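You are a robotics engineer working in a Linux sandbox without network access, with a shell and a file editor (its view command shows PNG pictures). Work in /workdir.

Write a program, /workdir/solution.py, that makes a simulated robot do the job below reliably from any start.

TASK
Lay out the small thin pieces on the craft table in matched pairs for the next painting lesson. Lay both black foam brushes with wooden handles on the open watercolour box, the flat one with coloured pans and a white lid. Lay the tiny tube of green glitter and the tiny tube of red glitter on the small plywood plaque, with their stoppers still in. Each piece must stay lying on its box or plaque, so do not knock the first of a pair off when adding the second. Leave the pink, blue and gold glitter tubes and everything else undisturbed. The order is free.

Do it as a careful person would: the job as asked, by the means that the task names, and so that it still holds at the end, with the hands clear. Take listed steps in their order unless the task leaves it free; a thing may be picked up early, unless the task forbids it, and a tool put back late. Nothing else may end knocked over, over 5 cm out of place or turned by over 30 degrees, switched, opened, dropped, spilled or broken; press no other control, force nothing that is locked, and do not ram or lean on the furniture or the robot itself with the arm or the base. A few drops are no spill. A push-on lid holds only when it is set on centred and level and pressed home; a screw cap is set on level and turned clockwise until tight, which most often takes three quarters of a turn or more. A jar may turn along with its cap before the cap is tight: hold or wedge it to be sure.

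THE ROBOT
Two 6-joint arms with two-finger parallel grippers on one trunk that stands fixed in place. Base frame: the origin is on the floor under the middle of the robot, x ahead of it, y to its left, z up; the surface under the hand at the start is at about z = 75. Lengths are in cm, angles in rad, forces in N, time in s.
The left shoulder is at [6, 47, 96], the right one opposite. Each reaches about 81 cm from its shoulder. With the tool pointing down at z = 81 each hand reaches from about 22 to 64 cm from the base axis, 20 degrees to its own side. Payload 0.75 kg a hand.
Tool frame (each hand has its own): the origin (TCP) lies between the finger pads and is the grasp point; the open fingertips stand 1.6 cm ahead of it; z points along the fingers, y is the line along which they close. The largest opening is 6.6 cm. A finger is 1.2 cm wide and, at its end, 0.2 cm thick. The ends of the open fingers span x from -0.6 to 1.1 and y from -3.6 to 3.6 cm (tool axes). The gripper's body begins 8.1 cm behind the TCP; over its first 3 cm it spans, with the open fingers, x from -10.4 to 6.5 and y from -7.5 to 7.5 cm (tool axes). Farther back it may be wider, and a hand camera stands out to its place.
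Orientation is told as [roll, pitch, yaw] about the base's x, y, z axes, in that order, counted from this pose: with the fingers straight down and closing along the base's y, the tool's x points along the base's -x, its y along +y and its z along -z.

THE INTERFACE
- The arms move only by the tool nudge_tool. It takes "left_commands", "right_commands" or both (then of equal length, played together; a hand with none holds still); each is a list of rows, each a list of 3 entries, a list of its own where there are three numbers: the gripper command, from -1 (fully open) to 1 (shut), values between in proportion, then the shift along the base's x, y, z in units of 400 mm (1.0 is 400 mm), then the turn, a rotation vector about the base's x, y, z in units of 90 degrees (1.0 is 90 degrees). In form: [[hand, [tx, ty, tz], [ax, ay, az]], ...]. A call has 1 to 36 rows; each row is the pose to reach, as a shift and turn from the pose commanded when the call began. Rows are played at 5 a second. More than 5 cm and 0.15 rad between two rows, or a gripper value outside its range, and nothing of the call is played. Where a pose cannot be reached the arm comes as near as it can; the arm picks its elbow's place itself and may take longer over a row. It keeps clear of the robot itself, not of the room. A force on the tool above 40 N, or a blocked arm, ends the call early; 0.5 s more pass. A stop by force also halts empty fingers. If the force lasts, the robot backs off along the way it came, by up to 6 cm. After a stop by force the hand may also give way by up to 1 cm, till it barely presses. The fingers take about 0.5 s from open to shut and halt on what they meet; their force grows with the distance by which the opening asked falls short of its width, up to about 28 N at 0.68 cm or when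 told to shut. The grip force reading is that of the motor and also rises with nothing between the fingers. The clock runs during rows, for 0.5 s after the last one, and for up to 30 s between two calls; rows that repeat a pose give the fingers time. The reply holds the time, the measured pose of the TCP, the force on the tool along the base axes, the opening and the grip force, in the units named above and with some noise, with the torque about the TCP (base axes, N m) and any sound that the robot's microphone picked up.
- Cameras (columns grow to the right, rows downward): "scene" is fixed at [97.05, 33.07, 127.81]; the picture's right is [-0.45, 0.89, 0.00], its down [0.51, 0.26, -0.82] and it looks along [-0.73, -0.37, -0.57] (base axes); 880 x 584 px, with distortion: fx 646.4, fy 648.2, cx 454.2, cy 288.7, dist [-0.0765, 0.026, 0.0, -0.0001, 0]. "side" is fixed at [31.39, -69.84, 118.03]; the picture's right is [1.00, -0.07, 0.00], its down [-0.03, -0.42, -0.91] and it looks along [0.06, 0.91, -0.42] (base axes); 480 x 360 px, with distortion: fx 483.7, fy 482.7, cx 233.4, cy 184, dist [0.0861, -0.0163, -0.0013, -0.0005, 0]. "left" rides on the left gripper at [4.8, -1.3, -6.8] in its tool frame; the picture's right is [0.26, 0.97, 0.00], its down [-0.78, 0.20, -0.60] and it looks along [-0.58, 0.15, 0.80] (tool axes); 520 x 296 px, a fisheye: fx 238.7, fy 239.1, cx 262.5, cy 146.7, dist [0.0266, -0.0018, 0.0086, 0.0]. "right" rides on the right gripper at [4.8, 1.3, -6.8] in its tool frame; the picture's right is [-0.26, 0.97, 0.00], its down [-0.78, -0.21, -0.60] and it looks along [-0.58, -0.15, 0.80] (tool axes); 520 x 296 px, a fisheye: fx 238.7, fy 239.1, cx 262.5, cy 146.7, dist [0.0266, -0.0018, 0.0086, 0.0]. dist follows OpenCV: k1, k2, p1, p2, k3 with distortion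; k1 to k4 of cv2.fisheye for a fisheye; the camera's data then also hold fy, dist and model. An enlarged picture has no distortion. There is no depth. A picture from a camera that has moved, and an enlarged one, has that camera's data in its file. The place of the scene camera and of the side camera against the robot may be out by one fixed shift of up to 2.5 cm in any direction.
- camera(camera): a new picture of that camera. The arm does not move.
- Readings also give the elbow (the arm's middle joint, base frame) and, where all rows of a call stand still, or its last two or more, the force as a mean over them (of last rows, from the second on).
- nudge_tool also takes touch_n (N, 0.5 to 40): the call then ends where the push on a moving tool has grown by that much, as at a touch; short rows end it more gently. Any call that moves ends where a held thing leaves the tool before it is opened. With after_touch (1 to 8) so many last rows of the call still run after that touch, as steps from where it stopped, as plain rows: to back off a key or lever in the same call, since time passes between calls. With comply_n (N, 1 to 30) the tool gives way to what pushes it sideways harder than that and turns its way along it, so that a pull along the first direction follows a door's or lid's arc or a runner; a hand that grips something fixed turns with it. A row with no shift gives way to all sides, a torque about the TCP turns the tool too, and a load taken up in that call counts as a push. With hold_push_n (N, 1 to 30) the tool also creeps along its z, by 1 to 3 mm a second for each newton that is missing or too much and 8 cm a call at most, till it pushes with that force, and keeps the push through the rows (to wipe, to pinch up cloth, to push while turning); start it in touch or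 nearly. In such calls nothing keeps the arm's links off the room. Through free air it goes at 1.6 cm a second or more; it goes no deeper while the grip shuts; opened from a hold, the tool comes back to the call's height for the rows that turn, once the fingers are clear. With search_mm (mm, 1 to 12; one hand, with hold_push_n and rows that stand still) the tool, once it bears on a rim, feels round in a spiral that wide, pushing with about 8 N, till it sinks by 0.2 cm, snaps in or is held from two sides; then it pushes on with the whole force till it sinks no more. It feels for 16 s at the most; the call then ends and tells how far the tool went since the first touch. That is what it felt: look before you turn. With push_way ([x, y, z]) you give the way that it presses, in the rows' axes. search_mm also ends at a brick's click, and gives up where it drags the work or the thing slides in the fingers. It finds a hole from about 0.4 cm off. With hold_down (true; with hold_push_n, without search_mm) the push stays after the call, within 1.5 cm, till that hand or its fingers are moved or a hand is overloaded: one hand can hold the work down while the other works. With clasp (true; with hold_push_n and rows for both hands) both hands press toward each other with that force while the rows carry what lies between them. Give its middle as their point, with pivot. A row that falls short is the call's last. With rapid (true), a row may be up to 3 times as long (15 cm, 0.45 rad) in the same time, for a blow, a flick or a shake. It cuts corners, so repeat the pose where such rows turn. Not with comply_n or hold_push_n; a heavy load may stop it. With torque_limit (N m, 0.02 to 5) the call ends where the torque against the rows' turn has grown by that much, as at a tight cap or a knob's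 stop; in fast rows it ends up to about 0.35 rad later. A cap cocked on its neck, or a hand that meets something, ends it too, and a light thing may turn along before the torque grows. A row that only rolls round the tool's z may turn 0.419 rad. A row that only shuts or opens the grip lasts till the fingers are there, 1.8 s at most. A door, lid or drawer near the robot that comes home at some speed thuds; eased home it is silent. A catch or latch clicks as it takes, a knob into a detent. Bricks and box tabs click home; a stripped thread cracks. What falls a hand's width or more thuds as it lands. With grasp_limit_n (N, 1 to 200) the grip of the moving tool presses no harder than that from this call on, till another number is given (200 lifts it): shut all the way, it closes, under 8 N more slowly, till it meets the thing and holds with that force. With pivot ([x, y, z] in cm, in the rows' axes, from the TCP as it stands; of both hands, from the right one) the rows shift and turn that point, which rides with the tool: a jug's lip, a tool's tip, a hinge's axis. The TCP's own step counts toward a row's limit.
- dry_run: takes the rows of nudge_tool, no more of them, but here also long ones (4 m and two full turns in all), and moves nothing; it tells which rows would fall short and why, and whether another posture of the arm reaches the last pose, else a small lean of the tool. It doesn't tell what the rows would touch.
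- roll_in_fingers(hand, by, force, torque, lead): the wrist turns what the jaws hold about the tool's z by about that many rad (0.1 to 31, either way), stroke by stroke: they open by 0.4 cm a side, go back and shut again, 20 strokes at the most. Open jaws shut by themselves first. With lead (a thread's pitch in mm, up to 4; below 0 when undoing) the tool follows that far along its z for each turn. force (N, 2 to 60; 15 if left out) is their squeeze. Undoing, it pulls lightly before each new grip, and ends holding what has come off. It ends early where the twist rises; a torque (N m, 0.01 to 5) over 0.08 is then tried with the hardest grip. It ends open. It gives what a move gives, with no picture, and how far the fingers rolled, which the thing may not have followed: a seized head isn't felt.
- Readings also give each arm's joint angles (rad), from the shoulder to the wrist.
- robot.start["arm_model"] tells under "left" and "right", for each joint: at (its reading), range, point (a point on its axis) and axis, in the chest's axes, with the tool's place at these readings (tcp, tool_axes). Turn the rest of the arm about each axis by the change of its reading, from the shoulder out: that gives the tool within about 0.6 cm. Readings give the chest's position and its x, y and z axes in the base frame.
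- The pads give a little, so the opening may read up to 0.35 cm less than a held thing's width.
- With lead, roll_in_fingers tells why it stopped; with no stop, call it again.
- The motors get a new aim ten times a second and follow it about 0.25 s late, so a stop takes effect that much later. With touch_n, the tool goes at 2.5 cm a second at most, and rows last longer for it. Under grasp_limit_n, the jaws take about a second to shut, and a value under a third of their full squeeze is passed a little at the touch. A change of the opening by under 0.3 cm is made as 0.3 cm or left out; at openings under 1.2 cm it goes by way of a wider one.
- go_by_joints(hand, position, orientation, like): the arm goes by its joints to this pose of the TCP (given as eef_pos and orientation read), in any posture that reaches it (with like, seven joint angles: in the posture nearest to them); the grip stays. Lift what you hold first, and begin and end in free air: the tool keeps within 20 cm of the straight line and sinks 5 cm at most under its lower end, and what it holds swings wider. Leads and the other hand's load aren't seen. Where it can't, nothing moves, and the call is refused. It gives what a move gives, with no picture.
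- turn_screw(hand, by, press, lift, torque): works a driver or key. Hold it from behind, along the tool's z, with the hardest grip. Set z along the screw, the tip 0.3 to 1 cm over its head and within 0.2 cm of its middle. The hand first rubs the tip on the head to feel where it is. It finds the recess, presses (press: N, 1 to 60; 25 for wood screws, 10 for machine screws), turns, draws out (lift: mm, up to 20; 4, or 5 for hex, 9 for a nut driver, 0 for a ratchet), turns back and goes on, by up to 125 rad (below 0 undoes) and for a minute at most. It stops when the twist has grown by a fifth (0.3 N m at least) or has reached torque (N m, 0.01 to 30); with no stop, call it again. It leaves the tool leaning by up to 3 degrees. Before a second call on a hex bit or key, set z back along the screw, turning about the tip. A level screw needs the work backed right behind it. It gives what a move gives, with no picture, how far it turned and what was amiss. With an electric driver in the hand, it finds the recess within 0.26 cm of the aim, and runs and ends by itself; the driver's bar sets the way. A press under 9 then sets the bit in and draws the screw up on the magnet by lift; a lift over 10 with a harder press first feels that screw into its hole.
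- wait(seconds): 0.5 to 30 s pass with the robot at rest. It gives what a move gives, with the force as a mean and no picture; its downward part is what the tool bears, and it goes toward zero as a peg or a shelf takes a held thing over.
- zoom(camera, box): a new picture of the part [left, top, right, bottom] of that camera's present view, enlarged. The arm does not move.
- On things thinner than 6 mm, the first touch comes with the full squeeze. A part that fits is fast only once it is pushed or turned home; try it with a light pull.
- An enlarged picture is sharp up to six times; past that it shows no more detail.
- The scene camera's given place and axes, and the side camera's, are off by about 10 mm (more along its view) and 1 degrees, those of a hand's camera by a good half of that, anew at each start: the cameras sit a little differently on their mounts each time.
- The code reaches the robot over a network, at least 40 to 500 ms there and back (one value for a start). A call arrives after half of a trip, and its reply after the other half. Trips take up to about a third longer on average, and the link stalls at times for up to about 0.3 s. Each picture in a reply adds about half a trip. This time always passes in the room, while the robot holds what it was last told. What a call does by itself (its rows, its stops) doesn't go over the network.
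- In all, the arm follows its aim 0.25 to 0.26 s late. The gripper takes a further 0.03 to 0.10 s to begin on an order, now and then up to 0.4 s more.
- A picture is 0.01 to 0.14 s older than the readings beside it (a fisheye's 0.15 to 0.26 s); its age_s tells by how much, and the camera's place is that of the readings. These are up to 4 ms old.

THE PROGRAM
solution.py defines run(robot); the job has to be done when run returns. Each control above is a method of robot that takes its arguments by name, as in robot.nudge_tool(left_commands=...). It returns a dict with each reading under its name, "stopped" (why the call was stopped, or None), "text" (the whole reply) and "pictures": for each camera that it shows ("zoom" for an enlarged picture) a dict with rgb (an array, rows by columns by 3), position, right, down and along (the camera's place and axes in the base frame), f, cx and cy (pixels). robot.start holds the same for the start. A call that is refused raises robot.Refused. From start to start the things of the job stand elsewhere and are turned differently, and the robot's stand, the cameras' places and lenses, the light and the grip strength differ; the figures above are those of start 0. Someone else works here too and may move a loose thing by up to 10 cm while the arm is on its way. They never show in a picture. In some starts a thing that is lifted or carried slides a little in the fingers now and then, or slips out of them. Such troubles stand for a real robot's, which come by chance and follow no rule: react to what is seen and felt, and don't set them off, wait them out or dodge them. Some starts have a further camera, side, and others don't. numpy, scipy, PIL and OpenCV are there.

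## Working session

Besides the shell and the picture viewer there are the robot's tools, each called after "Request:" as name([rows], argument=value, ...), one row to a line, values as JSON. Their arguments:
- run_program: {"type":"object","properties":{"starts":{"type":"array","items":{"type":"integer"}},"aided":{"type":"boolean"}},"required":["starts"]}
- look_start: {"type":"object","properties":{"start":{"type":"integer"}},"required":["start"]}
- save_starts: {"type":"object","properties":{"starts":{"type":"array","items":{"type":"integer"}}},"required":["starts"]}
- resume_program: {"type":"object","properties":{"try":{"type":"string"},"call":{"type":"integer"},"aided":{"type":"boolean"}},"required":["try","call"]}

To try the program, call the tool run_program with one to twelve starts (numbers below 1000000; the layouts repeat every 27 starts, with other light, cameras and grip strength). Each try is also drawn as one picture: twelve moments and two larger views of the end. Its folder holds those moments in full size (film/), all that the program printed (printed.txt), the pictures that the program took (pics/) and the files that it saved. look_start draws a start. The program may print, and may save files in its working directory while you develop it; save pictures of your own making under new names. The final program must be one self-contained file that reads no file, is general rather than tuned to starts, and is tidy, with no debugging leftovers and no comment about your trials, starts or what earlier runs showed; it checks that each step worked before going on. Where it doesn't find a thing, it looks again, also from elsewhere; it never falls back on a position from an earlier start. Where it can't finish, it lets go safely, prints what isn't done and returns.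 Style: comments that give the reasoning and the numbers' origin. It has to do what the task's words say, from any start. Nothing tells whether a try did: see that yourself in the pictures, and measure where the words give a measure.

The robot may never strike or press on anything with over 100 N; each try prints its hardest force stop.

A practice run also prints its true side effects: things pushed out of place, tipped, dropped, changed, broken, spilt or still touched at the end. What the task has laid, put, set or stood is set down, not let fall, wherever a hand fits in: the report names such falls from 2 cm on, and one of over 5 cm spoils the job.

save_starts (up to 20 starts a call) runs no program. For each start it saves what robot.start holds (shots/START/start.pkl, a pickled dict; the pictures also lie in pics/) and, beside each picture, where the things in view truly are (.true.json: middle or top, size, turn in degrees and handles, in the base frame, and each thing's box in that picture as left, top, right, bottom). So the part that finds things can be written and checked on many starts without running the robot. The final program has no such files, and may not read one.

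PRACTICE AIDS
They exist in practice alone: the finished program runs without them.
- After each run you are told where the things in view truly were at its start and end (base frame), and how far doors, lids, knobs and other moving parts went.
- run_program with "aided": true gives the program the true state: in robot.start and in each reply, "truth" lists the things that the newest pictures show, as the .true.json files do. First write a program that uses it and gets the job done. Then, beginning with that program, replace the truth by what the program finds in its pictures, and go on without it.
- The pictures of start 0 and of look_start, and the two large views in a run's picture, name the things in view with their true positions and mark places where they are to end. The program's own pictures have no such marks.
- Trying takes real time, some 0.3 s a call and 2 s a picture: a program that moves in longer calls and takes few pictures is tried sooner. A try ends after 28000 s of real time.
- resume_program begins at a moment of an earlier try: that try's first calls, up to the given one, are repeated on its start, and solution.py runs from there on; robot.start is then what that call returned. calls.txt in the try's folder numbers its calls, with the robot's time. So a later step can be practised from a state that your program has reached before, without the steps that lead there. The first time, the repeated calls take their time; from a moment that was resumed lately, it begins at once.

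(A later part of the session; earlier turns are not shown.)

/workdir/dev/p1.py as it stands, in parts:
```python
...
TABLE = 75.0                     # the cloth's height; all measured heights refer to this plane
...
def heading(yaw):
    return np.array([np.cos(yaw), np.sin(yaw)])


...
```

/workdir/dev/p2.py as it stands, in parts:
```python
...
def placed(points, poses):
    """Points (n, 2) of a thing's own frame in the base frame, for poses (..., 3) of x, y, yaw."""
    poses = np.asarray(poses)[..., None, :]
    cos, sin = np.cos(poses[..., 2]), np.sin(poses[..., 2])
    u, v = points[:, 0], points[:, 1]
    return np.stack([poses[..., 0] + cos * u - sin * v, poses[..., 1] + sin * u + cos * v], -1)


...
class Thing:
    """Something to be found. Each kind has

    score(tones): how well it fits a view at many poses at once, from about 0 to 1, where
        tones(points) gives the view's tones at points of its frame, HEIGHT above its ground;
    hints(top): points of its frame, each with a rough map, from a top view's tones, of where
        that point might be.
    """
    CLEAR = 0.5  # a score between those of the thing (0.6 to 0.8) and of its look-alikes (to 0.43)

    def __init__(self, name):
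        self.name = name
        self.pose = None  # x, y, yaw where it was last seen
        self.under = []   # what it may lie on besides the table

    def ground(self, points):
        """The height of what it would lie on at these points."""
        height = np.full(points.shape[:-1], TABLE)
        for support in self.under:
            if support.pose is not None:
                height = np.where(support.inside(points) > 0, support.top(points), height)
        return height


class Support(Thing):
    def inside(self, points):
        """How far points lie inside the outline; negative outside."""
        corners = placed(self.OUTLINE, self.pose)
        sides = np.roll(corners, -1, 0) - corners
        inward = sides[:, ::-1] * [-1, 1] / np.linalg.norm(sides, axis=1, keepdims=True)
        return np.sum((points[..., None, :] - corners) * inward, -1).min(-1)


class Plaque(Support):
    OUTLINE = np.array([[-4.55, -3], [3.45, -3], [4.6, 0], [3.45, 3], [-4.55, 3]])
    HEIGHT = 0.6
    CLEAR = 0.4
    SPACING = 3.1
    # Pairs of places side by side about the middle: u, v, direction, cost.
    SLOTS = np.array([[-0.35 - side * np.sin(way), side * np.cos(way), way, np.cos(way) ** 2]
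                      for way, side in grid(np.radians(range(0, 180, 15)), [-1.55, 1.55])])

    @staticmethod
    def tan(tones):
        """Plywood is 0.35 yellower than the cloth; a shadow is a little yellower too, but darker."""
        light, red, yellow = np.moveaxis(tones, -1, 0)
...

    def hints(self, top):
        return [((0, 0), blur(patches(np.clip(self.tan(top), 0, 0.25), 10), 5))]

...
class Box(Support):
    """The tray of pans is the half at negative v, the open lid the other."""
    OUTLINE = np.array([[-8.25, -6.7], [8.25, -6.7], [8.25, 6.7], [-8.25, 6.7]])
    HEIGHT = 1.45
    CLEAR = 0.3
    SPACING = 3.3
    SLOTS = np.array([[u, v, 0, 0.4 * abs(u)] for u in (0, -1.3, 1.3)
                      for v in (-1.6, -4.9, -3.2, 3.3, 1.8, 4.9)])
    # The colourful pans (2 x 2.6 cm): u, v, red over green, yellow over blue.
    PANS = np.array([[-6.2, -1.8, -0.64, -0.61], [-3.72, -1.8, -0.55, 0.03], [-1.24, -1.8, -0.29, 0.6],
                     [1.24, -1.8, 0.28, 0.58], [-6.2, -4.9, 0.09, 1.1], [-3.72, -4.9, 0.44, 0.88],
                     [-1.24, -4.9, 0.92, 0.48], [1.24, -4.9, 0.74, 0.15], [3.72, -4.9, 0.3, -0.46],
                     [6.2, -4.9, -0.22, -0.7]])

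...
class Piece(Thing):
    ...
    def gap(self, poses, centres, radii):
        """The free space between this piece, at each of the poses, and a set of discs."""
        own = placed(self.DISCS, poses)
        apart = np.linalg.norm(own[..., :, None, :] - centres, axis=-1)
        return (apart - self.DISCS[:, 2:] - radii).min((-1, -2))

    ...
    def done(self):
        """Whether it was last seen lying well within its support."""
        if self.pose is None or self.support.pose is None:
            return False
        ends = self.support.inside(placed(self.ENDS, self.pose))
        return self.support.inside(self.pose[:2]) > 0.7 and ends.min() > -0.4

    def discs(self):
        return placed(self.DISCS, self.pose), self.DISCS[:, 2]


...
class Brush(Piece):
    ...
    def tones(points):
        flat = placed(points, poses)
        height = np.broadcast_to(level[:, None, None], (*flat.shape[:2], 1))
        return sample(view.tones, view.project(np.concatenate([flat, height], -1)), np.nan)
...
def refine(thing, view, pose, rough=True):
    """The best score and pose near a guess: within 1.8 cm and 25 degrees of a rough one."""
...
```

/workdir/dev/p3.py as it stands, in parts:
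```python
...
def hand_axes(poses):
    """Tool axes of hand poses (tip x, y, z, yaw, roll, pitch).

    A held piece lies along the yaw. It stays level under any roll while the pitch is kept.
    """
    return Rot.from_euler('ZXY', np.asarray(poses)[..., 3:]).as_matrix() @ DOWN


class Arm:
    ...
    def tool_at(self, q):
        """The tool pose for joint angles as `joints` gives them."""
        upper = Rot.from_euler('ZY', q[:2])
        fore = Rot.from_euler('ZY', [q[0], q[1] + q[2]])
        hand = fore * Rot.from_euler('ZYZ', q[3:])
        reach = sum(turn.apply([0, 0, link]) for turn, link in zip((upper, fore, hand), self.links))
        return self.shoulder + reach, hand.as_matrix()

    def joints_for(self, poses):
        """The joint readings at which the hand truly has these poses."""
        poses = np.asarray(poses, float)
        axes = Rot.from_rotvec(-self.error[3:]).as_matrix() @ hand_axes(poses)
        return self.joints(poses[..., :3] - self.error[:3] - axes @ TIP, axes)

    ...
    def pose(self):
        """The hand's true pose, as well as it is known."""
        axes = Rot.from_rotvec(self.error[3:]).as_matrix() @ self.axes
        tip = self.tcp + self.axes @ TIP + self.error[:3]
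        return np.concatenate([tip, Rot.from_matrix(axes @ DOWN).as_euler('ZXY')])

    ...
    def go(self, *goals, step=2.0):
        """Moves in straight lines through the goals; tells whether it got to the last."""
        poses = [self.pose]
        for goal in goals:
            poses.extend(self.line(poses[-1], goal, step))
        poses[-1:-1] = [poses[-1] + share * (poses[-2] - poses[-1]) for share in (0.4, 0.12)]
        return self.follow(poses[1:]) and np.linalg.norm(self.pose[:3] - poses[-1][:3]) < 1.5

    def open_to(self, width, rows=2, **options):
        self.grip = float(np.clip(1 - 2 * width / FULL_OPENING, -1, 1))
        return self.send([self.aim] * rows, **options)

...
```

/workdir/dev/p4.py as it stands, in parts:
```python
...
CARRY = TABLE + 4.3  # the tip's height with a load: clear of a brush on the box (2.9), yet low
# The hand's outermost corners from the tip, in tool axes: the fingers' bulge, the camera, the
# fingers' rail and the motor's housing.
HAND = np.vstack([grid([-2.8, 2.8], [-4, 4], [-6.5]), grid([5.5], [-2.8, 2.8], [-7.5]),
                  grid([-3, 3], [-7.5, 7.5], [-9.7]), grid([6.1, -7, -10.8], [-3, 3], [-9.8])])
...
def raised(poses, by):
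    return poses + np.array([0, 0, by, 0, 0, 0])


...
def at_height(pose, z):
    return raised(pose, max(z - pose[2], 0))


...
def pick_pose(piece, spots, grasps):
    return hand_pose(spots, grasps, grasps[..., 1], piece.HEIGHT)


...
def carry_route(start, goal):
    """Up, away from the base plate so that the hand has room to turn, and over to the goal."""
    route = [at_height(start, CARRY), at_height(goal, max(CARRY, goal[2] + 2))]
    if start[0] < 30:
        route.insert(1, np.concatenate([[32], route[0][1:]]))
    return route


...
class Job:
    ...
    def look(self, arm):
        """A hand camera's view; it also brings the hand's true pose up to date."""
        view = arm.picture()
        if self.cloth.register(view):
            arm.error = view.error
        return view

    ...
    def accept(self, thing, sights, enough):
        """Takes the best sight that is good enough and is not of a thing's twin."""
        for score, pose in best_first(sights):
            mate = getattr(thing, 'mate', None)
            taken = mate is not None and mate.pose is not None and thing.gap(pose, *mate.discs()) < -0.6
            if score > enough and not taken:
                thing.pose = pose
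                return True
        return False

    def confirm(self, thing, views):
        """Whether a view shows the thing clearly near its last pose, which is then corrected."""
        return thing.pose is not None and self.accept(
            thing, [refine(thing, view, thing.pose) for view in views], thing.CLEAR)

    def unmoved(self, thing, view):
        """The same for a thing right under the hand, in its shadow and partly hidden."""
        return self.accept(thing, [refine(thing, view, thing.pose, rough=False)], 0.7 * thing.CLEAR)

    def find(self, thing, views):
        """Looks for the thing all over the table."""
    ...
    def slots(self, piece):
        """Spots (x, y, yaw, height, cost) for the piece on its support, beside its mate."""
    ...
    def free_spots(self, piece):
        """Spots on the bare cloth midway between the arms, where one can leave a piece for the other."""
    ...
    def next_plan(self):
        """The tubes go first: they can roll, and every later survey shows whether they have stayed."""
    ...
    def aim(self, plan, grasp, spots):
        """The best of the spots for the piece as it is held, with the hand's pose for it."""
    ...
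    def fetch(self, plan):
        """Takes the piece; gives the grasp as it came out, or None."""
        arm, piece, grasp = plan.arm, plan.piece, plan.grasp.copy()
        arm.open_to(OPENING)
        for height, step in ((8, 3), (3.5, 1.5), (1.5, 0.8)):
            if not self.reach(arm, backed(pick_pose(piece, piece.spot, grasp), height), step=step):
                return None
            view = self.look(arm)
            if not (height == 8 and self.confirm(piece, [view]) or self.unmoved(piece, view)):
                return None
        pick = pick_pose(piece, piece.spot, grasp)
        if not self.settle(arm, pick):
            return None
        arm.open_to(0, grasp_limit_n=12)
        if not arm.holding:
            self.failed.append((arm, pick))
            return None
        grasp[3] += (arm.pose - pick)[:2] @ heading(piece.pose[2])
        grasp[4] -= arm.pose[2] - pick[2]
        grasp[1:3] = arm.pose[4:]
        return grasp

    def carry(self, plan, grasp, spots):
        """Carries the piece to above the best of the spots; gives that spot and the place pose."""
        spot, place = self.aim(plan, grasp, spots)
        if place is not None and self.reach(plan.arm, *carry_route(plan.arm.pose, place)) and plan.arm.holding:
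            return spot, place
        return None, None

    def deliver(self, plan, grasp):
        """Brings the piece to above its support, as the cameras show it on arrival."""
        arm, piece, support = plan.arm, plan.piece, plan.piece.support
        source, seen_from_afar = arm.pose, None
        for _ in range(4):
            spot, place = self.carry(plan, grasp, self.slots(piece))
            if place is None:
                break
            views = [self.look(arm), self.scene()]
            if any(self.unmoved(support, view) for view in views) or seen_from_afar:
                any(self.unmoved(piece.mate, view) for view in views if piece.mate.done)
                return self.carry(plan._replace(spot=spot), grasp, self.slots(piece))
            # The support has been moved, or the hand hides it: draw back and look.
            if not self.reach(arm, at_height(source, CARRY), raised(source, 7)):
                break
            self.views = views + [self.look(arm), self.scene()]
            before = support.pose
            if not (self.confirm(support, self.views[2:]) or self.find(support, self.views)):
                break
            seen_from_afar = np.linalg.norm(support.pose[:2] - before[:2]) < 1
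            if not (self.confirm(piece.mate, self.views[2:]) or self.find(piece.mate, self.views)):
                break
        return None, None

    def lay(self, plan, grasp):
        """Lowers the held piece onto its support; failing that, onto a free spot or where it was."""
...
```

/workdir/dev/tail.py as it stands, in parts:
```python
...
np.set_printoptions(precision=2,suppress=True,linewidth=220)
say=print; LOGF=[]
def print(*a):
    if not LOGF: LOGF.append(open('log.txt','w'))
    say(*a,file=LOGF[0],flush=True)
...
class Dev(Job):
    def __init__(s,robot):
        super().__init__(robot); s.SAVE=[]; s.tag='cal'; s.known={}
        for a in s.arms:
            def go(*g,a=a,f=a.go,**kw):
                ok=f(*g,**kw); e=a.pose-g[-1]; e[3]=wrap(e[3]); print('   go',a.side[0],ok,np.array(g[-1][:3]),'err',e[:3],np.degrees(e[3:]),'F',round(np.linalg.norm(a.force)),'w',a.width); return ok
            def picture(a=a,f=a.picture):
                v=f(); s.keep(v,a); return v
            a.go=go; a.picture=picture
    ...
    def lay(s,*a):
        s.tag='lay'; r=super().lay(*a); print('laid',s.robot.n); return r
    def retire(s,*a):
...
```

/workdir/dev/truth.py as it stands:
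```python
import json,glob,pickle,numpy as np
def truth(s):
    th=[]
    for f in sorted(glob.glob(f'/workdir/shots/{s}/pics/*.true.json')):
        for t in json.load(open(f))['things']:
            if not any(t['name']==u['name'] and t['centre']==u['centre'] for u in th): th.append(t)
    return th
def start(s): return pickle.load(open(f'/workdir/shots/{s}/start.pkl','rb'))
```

View /workdir/view/m.png

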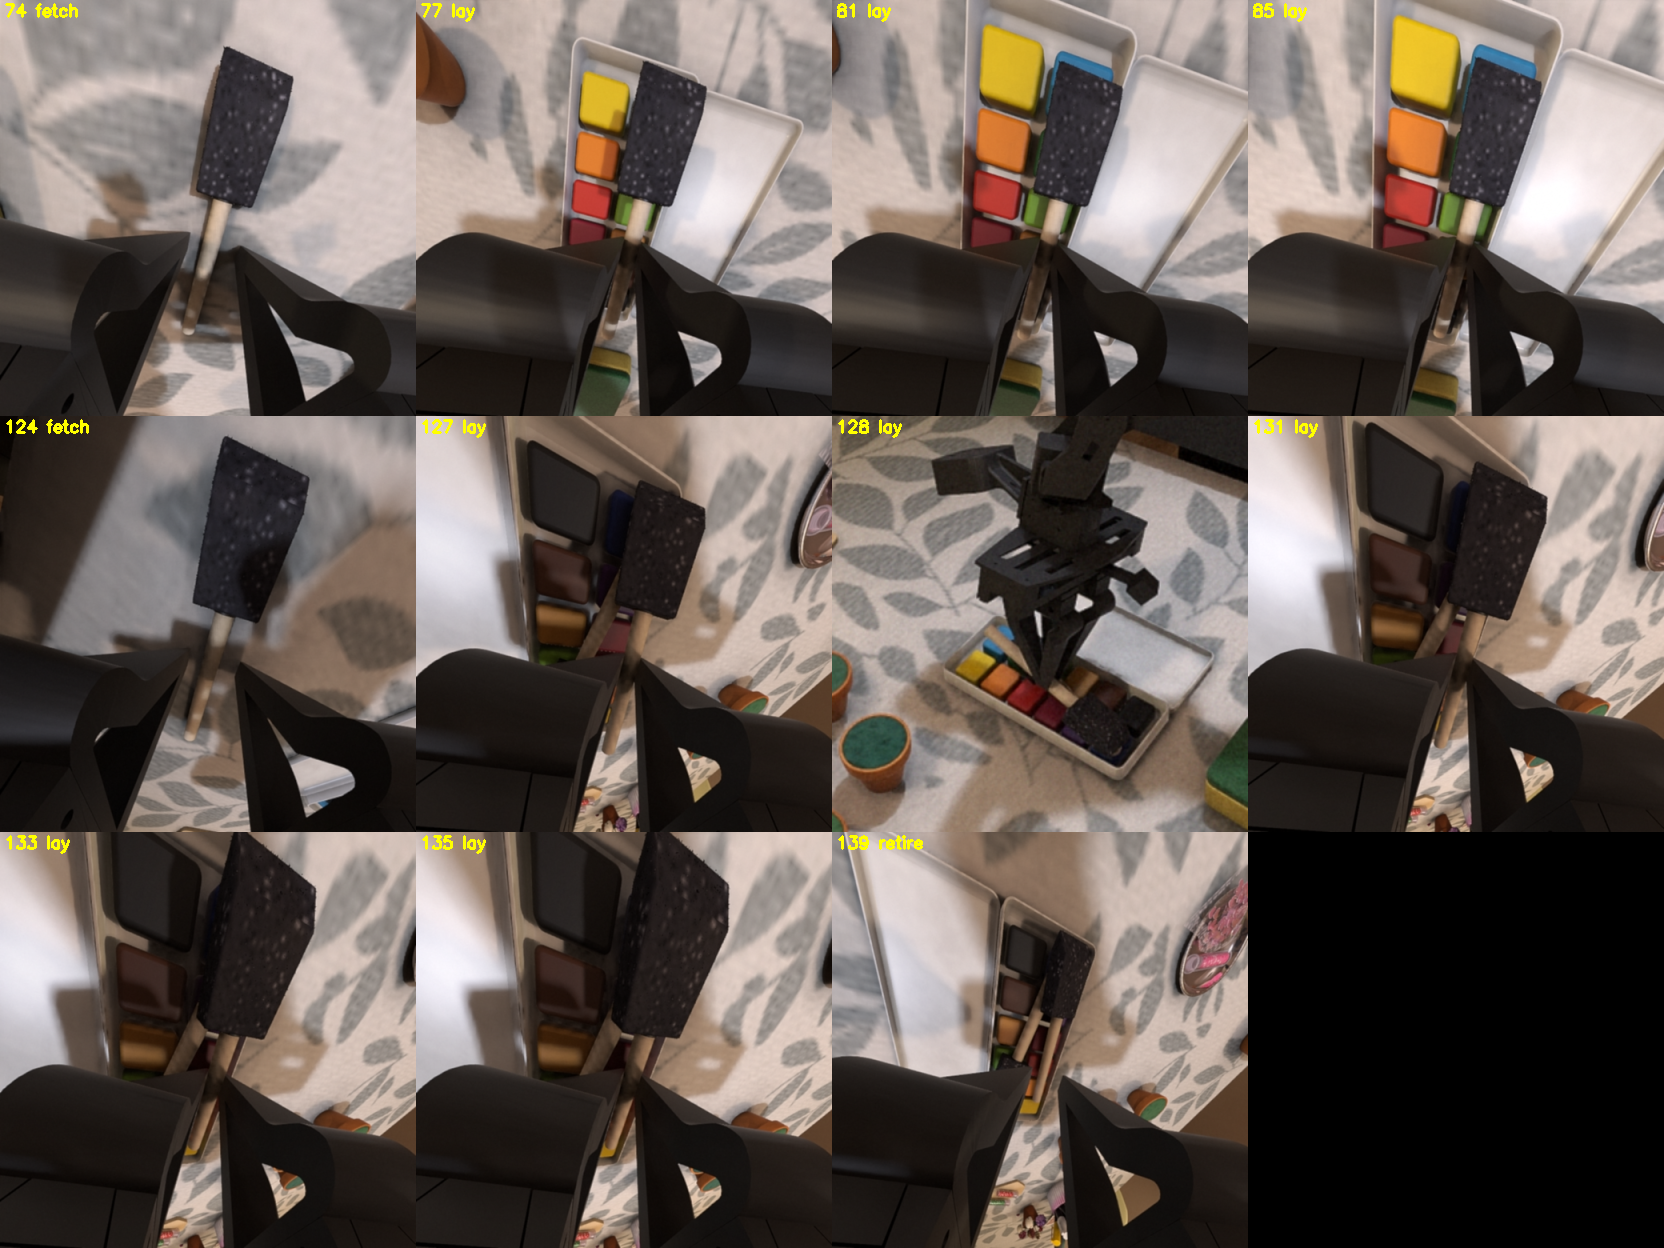

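```bash
cd /workdir/runs; for r in 010*; do echo == $r; grep -E "^PLAN|NO |STOP|False [[]|END|aim None" $r/log.txt | cut -c1-130 | awk '/NO /{printf "%s:%s%s ", $2,$4,$5; next} {print}' ; done; grep -E "see (plaque|green)|^PLAN|aim|^survey" 010_start2/log.txt | cut -c1-150 | head -32
```

```text
== 010_start109
PLAN red glitter tube right 5.9 [3.14 0.   0.42 0.   0.3 ] [51.69 -4.46  6.57 75.6   3.15]
first:[0.080. PLAN green glitter tube right 2.5 [ 3.14  0.   -0.42  0.    0.3 ] [53.17 -7.09  9.77 75.6   0.  ]
first:[0.050. PLAN first foam brush left 0.4 [0.   0.   0.   0.3  0.48] [43.46 13.69  4.48 76.45  0.38]
plaque:[0.0.] red:NO[ green:[0.0.] PLAN second foam brush left 1.2 [3.14 0.   0.14 0.3  0.41] [46.82 12.94  7.65 76.45  0.01]
plaque:[0.140.02] red:NO[ green:[0.0.] END [('red glitter tube', True), ('green glitter tube', True), ('first foam brush', True), ('second foam brush', True)]
== 010_start115
PLAN red glitter tube right 4.7 [3.14 0.   0.42 0.   0.3 ] [ 48.49 -20.5    6.1   75.6    3.07]
PLAN green glitter tube right 1.6 [3.14 0.   0.28 0.   0.36] [ 48.27 -17.06   6.05  75.6    0.52]
PLAN first foam brush left 5.0 [0.   0.   0.42 0.3  0.3 ] [48.28 -1.18  3.23 76.45  1.13]
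first:[0.31][37.49 PLAN first foam brush left 5.1 [0.   0.   0.42 0.3  0.3 ] [48.28 -1.18  3.23 76.45  1.13]
waterc:[0.1][48.14 PLAN second foam brush right 6.9 [ 0.    0.   -0.42  2.5   0.3 ] [47.45 -4.8   6.38 76.45  0.58]
END [('red glitter tube', True), ('green glitter tube', True), ('first foam brush', True), ('second foam brush', True)]
== 010_start130
PLAN red glitter tube right 3.2 [0.   0.   0.42 0.   0.3 ] [ 47.16 -24.21   2.75  75.6    1.73]
PLAN green glitter tube right 1.5 [0.   0.   0.42 0.   0.3 ] [ 48.51 -21.71   2.68  75.6    0.  ]
red:NO[0.1] PLAN second foam brush left 2.1 [0.   0.   0.14 0.3  0.41] [45.79  7.41  7.63 76.45  1.66]
second:[-0.][37.99 second:[0.060.01] second:[0.160.07 PLAN second foam brush left 2.2 [0.   0.   0.14 0.3  0.41] [45.79  7.41  7.63 76.45  1.74]
waterc:[0.19][50.57 PLAN first foam brush right 10.4 [3.14 0.   0.   0.3  0.48] [31.    0.    5.76 75.    0.5 ]
PLAN first foam brush left 2.5 [ 0.    0.   -0.14  0.3   0.41] [49.14  6.94 10.77 76.45  0.01]
END [('red glitter tube', True), ('green glitter tube', True), ('first foam brush', True), ('second foam brush', True)]
== 010_start17
PLAN green glitter tube right 4.8 [0.   0.   0.42 0.   0.3 ] [ 56.16 -21.09   9.01  75.6    3.37]
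PLAN red glitter tube right 1.5 [0.   0.   0.42 0.   0.3 ] [ 55.04 -24.22   9.03  75.6    0.  ]
green:[0.12][ green:[0.05][ PLAN second foam brush right 5.3 [ 0.    0.   -0.42  0.3   0.3 ] [53.34 -8.98  6.15 76.45  3.06]
PLAN first foam brush left 12.6 [ 3.14  0.   -0.14  0.3   0.41] [34.    0.    2.09 75.    0.25]
plaque:[0.260.23] PLAN first foam brush right 5.9 [ 0.    0.   -0.42  0.3   0.3 ] [53.71 -5.63  6.18 76.45  3.  ]
waterc:[0.17][53.99 END [('red glitter tube', True), ('green glitter tube', True), ('first foam brush', True), ('second foam brush', True)]
== 010_start2
PLAN red glitter tube right 4.5 [0.   0.   0.42 0.   0.3 ] [ 48.84 -21.14   2.63  75.6    2.96]
PLAN green glitter tube right 1.6 [3.14 0.   0.42 0.   0.3 ] [ 47.3  -23.9    5.78  75.6    0.12]
red:NO[0.11] PLAN first foam brush left 3.6 [0.   0.   0.14 0.3  0.41] [46.8   5.94  1.53 76.45  2.37]
PLAN green glitter tube right 2.1 [3.14 0.   0.42 0.   0.3 ] [ 46.18 -23.4    5.81  75.6    0.62]
red:NO[0.17] PLAN second foam brush left 5.5 [0.   0.   0.   0.3  0.48] [49.68  7.05  4.69 76.45  0.53]
waterc:[0.17][44.95 first:[-0.02][46.35 first:[-0.][46.35 first:[0.180.15] first:[0.710.41 first:[0.760.76 first:[0.710.59 first:[0.760.76 END [('red glitter tube', True), ('green glitter tube', True), ('first foam brush', False), ('second foam brush', True)]
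== 010_start54
PLAN red glitter tube right 5.0 [0.   0.   0.42 0.   0.3 ] [ 56.36 -18.71   9.23  75.6    3.44]
PLAN green glitter tube right 1.9 [ 3.14  0.   -0.42  0.    0.3 ] [ 57.03 -15.9    9.19  75.6    0.  ]
PLAN second foam brush left 3.7 [0.   0.   0.42 0.3  0.3 ] [56.1  13.73  3.07 76.45  1.78]
PLAN first foam brush left 2.4 [ 0.    0.   -0.42  0.3   0.3 ] [55.76 10.51  6.22 76.45  0.01]
waterc:[0.19][55.78 END [('red glitter tube', True), ('green glitter tube', True), ('first foam brush', True), ('second foam brush', True)]
     see plaque OK [0.7  0.7  0.63] [ 48.41 -22.4    0.27] vs truth [-0.19  0.3 ] -0
     see green  OK [0.76 0.76 0.76 0.36] [30.41 -9.64  5.  ] vs truth [-0.12  0.09] 7
survey 17 24.5 [('waterc', array([45.21,  6.  ,  1.53])), ('plaque', array([ 48.41, -22.4 ,   0.27])), ('red gl', array([ 29.59, -19.64,   1.42])), ('
PLAN red glitter tube right 4.5 [0.   0.   0.42 0.   0.3 ] [ 48.84 -21.14   2.63  75.6    2.96]
   aim [ 48.84 -21.14   2.63  75.6    2.96] [ 48.98 -21.22  75.97   2.63   0.     0.42]
     see plaque OK [0.51] [ 48.41 -22.34   0.29] vs truth [-0.19  0.36] 1
   aim [ 48.81 -21.08   2.65  75.6    2.95] [ 48.95 -21.16  75.97   2.65   0.     0.42]
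     see plaque OK [0.71 0.62] [ 48.33 -22.43   0.3 ] vs truth [-0.27  0.27] 1
     see green  OK [0.68 0.6 ] [30.25 -9.16  5.01] vs truth [-0.29  0.57] 7
survey 41 75.9 [('waterc', array([45.2 ,  6.  ,  1.53])), ('plaque', array([ 48.33, -22.43,   0.3 ])), ('red gl', array([ 48.79, -21.18,   2.64])), ('
PLAN green glitter tube right 1.6 [3.14 0.   0.42 0.   0.3 ] [ 47.3  -23.9    5.78  75.6    0.12]
     see green  OK [0.69] [30.34 -9.47  4.99] vs truth [-0.15  0.28] -2
     see green  OK [0.71] [30.38 -9.43  4.93] vs truth [-0.11  0.31] -5
     see green  OK [0.67] [30.36 -9.41  4.97] vs truth [-0.13  0.34] -3
   aim [ 47.3  -23.9    5.78  75.6    0.12] [ 47.54 -24.02  75.99   2.64   0.     0.43]
     see plaque OK [0.33] [ 48.52 -22.24   0.37] vs truth [-0.08  0.46] 5
   aim [ 47.34 -24.04   5.83  75.6    1.47] [ 47.58 -24.16  75.99   2.68   0.     0.43]
     see plaque OK [0.64 0.52] [ 48.38 -22.4    0.3 ] vs truth [-0.22  0.3 ] 1
     see green  OK [0.75 0.64] [ 47.52 -24.31   5.79] vs truth [-0.05  0.22] 0
survey 65 116.6 [('waterc', array([45.2 ,  6.  ,  1.53])), ('plaque', array([ 48.38, -22.4 ,   0.3 ])), ('red gl', array([ 48.8 , -21.13,   2.64])), (
PLAN first foam brush left 3.6 [0.   0.   0.14 0.3  0.41] [46.8   5.94  1.53 76.45  2.37]
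   aim [46.8   5.94  1.53 76.45  2.3 ] [46.87  6.3  76.86  1.53 -0.11  0.14]
   aim [46.62  5.8   1.53 76.45  2.26] [46.68  6.16 76.86  1.53 -0.11  0.14]
     see plaque OK [0.52 0.  ] [ 48.55 -22.22   0.27] vs truth [-0.05  0.48] -1
     see green  OK [0.64 0.  ] [ 47.43 -24.47   5.79] vs truth [-0.14  0.05] 0
survey 91 157.7 [('waterc', array([44.95,  6.14,  1.54])), ('plaque', array([ 48.55, -22.22,   0.27])), ('red gl', array([ 48.74, -21.23,   2.67])), (
PLAN green glitter tube right 2.1 [3.14 0.   0.42 0.   0.3 ] [ 46.18 -23.4    5.81  75.6    0.62]
     see green  OK [0.75] [ 47.52 -24.31   5.79] vs truth [-0.05  0.21] 1
     see green  OK [0.77] [ 47.5  -24.28   5.78] vs truth [-0.08  0.24] -0
     see green  OK [0.73] [ 47.48 -24.29   5.79] vs truth [-0.09  0.24] 0
   aim [ 46.18 -23.4    5.81  75.6    0.62] [ 46.4  -23.51  75.95   2.67   0.     0.42]
     see plaque OK [0.49] [ 48.9  -22.34   0.28] vs truth [0.3  0.36] -0
```

```bash
cd /workdir/dev; python - <<'E'
s=open('p2.py').read()
s=s.replace("return self.support.inside(self.pose[:2]) > 0.7 and ends.min() > -0.4","return self.support.inside(self.pose[:2]) > 0.8 and ends.min() > -1.0")
s=s.replace('''    CLEAR = 0.5  # a score between those of the thing (0.6 to 0.8) and of its look-alikes (to 0.43)
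''','''    CLEAR = 0.5   # a score between those of the thing (0.6 to 0.8) and of its look-alikes (to 0.43)
    FAINT = 0.22  # enough where it is expected, under the hand; an empty place scores below 0.1
''').replace("    CLEAR = 0.4\n","    CLEAR, FAINT = 0.4, 0.28\n").replace("    CLEAR = 0.3\n","    CLEAR, FAINT = 0.3, 0.2\n")
s=s.replace('''    def ground(self, points):
''','''    def is_other(self, pose):
        """Whether this is the pose of another thing of the same kind."""
        return False

    def ground(self, points):
''')
s=s.replace('''    def hints(self, top):
        return [((-4.15''','''    def is_other(self, pose):
        mate = self.mate.pose
        return mate is not None and abs(placed(self.ENDS, pose) - placed(self.ENDS, mate)).max() < 1.5

    def hints(self, top):
        return [((-4.15''')
open('p2.py','w').write(s)
s=open('p4.py').read()
a=s.index("CARRY = "); b=s.index("# The hand's outermost")
s=s[:a]+'''# A piece may pivot in the fingers. At 25 degrees a brush's end hangs 2.7 cm low, and it must still
# clear its mate (1.2 cm). More height than that would only make a slip worse.
LIFT = 4.3
CARRY = TABLE + 0.4 + LIFT
'''+s[b:]
s=s.replace("at_height(goal, max(CARRY, goal[2] + 2))]","raised(goal, LIFT)]")
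s=s.replace('''            mate = getattr(thing, 'mate', None)
            taken = mate is not None and mate.pose is not None and thing.gap(pose, *mate.discs()) < -0.6
            if score > enough and not taken:
''','''            if score > enough and not thing.is_other(pose):
''')
s=s.replace('''    def unmoved(self, thing, view):
        """The same for a thing right under the hand, in its shadow and partly hidden."""
        return self.accept(thing, [refine(thing, view, thing.pose, rough=False)], 0.7 * thing.CLEAR)

''','')
s=s.replace('''            view = self.look(arm)
            if not (height == 8 and self.confirm(piece, [view]) or self.unmoved(piece, view)):
                return None
''','''            if not self.accept(piece, [refine(piece, self.look(arm), piece.pose, rough=height > 5)], piece.FAINT):
                return None
''')
s=s.replace('''            if any(self.unmoved(support, view) for view in views) or seen_from_afar:
                any(self.unmoved(piece.mate, view) for view in views if piece.mate.done)
                return self.carry(plan._replace(spot=spot), grasp, self.slots(piece))
''','''            if unmoved or any(refine(support, view, support.pose, rough=False).score > support.FAINT for view in views):
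                return spot, place
''').replace("seen_from_afar = np","unmoved = np").replace("source, seen_from_afar = arm.pose, None","source, unmoved = arm.pose, False")
open('p4.py','w').write(s)
E
cat > plantest.py <<'E'
import sys,time; sys.path.insert(0,'/workdir/dev')
exec(''.join(open(f'/workdir/dev/p{i}.py').read() for i in (1,2,3,4)))
from truth import *
np.set_printoptions(precision=1,suppress=True,linewidth=200)
class R: pass
class FakeView:
    def __init__(s,edge): s.tones=np.zeros((100,100,3),np.float32); s.tones[:,:int(edge)+1]=[-1,.3,.5]
    def project(s,p): return p[...,:2]+[0,50]
def mk(s):
    r=R(); r.start=start(s); j=Job(r); T=truth(s)
    j.arms[0].error[3:]=np.radians([-2.7,.5,3.3]); j.arms[1].error[3:]=np.radians([-2.4,0,3.2])
    get=lambda n:sorted([t for t in T if t['name']==n],key=lambda t:t['centre'][1])
    P=lambda t,o=0:np.array([*t['centre'][:2],np.radians(t['yaw']+o)])
    j.supports[0].pose=P(get('paint box')[0]); j.supports[1].pose=P(get('plywood plaque')[0])
    for p,t in zip(j.pieces,get('glitter tube')[:2]): p.pose=P(t,90)
    for p,t in zip(j.pieces[2:],get('foam brush')): p.pose=P(t)
    j.edge=j.pieces[0].pose[0]-11.7; j.views=[FakeView(j.edge)]
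    return j,T
def play(j,T):
    out=[]; caps=np.array([[*t['centre'][:2],t['foot_top_z'][1]] for t in T if 'marker' in t['name']]).reshape(-1,3)
    for _ in range(8):
        plan=j.next_plan()
        if plan is None: break
        spots=j.slots(plan.piece) if plan.spot[3]>TABLE else j.free_spots(plan.piece)
        pick=pick_pose(plan.piece,plan.piece.spot,plan.grasp); plan.arm.tcp,plan.arm.axes=plan.arm.tool_at(plan.arm.joints_for(pick))
        spot,pl=j.aim(plan,plan.grasp,spots)
        if pl is None: out.append('NOAIM'); break
        body=pl[:3]+HAND@hand_axes(pl).T
        cl=np.maximum(np.linalg.norm(body[:,None,:2]-caps[:,:2],axis=2),body[:,None,2]-caps[:,2]).min() if len(caps) else 99
        out.append(f"{plan.piece.name[0]}{plan.arm.side[0].upper()}{plan.cost:.0f}"+{75.0:' RELAY',75.4:' LID'}.get(round(spot[3],2),'')+(f' cl{cl:.1f}' if cl<4 else ''))
        plan.piece.pose=spot[:3].copy()
    return ' '.join(out)+('' if all(p.done for p in j.pieces) else ' UNDONE '+''.join(p.name[0] for p in j.pieces if not p.done))
if __name__=='__main__':
  rng=np.random.default_rng(int(sys.argv[1]))
  for s in range(27):
    j,T=mk(s); msg=''
    if int(sys.argv[1]):
        for k in range(200):
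            j,T=mk(s); th=[j.supports[0],j.supports[0],j.supports[1],j.pieces[0],j.pieces[1],j.pieces[2],j.pieces[3]][rng.integers(7)]
            th.pose=th.pose+[*(rng.uniform(5,10)*heading(rng.uniform(0,7))),rng.uniform(-.4,.4)]
            pts=lambda t:placed(t.DISCS if isinstance(t,Piece) else np.vstack([t.OUTLINE*k for k in(1,.6,.2)]+[(t.OUTLINE+np.roll(t.OUTLINE,1,0))/2]),t.pose)
            others=np.vstack([pts(t) for t in [*j.supports,*j.pieces] if t is not th]); big=np.array([t['centre'][:2] for t in T if t['name'] not in('foam brush','paint box','plywood plaque','glitter tube','stopper')]+[[j.edge+42,j.pieces[0].pose[1]+y] for y in(-8,0,8,16)])
            if pts(th)[:,0].min()>j.edge and cdist(pts(th),others).min()>3 and cdist(pts(th),big).min()>5 and np.hypot(*th.pose[:2])<64: break
        msg=f'{th.name[:8]} {th.pose}'
    t0=time.time(); r=play(j,T); print(s,msg,r,f'{time.time()-t0:.0f}s',flush=True)
E
export OMP_NUM_THREADS=1; (python plantest.py 0 > o0.txt; python plantest.py 2 > o2.txt) & (python plantest.py 1 > o1.txt; python plantest.py 3 > o3.txt); wait; cat o0.txt; grep -hE "UNDONE|NOAIM|LID|cl[0-9]" o1.txt o2.txt o3.txt
```

```text
0  rR5 gR2 sL4 fL3 5s
1  rR6 gR2 fL1 sL1 5s
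2  rR4 gR2 sL4 fL6 5s
3  rR4 gR2 fL5 sL3 5s
4  rR5 gR2 sL7 fL5 6s
5  rR6 gR2 sL7 fL6 6s
6  rR4 gR1 sL5 fL4 5s
7  rR5 gR1 sL5 fR5 5s
8  rR4 gR2 sL1 fL2 5s
9  rR3 gR2 sL3 fR5 5s
10  rR3 gR2 cl3.3 fL1 sL1 5s
11  rR3 gR2 fL10 sL9 8s
12  rR4 gR2 fR7 sL12 RELAY sR5 7s
13  rR2 gR1 fL1 sL1 5s
14  rR4 gR2 fL10 sL7 7s
15  rR5 gR2 fL3 sL3 5s
16  rR8 gR3 fL1 sL0 6s
17  rR5 gR2 fR5 sL9 RELAY sR3 7s
18  rR4 gR2 cl3.3 sL5 fL4 5s
19  rR5 gR2 sL8 fR4 7s
20  rR3 gR2 sL4 fL2 5s
21  rR4 gR2 fR5 sL7 5s
22  rR3 gR1 sL3 fR11 RELAY fL3 7s
23  rR4 gR2 sL7 fL6 5s
24  rR0 gR0 sL1 fR7 4s
25  rR5 gR2 sL15 fL9 7s
26  rR4 gR2 sL2 fL2 4s
10 watercol [54.1 10.2 -1.7] rR3 gR2 cl3.3 fL4 sL2 5s
18 watercol [52.6  3.6  1.5] rR4 gR2 cl3.3 sL14 fL10 8s
2 red glit [ 20.2 -21.6   4.6] gR4 sL4 fL6 UNDONE r 6s
3 green gl [36.5 -4.6 -1.1] rR4 gR2 cl3.5 fL5 sL3 4s
10 red glit [ 28.8 -18.6   4.1] rR3 gR2 cl3.3 fL1 sL1 5s
18 red glit [ 39.6 -12.6   4.8] rR4 cl3.3 gR2 cl3.1 sL5 fL4 4s
10 red glit [ 39.9 -12.6   4.5] gR3 cl3.3 rR2 cl3.6 fL1 sL1 5s
18 red glit [29.  -9.2  4.2] rR4 gR2 cl3.3 sL5 fL4 4s
```

```bash
cd /workdir/dev; python - <<'E'
s=open('tail.py').read()
s=s.replace('''        s.tag='lay'; r=super().lay(*a)''','''        s.tag='lay'; s.lays+=1; f=s.faults.get(s.lays); p=a[0].piece; arm=a[0].arm
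        if f=='move':
            d=s.rng.uniform(4,9)*heading(s.rng.uniform(1.6,4.7)); print('FAULT move',d)
            for t in [p.support]+[p.mate]*bool(p.mate.done): t.pose=t.pose+[*d,0]
        if f=='drop':
            print('FAULT drop'); P=arm.pose; g=raised(P,3.5); g[:2]+=s.rng.uniform(.15,.75)*(a[0].spot[:2]-P[:2]); arm.go(raised(P,3.5),g); arm.open_to(2.5); arm.go(raised(g,1)); arm.open_to(0)
        r=super().lay(*a)''')
s=s.replace("s.known={}","s.lays=0; s.rng=np.random.default_rng(int(robot.start['left_eef_pos'][0]*1000)); k=s.rng.permutation(4)+1; s.faults=dict(zip(k,FAULTS)); print(s.faults)")
s=s.replace("say=print;","FAULTS=['move','drop','move']\nsay=print;")
open('tail.py','w').write(s)
E
cat > build.sh <<'E'
cd /workdir/dev; cat p1.py <(echo; echo) p2.py <(echo; echo) p3.py p4.py ${1:-tail.py} > ../solution.py; python -c "exec(open('../solution.py').read())"
E
bash build.sh
cat > sum.sh <<'E'
cd /workdir/runs; for r in $1*; do echo == $r; grep -E "^PLAN|NO |STOP|SOUND|False [[]|END|aim None|FAULT|grasp None" $r/log.txt | cut -c1-110 | awk '/NO /{printf "%s ", $2; next} /^PLAN/{printf "\n%s %s %s %s: ",$2,$5,$6,($0~/ 75\.  /?"RELAY":""); next} {printf "<%s> ",$0}' | tr -s ' '; echo; done
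E
```

```text
(no output)
```

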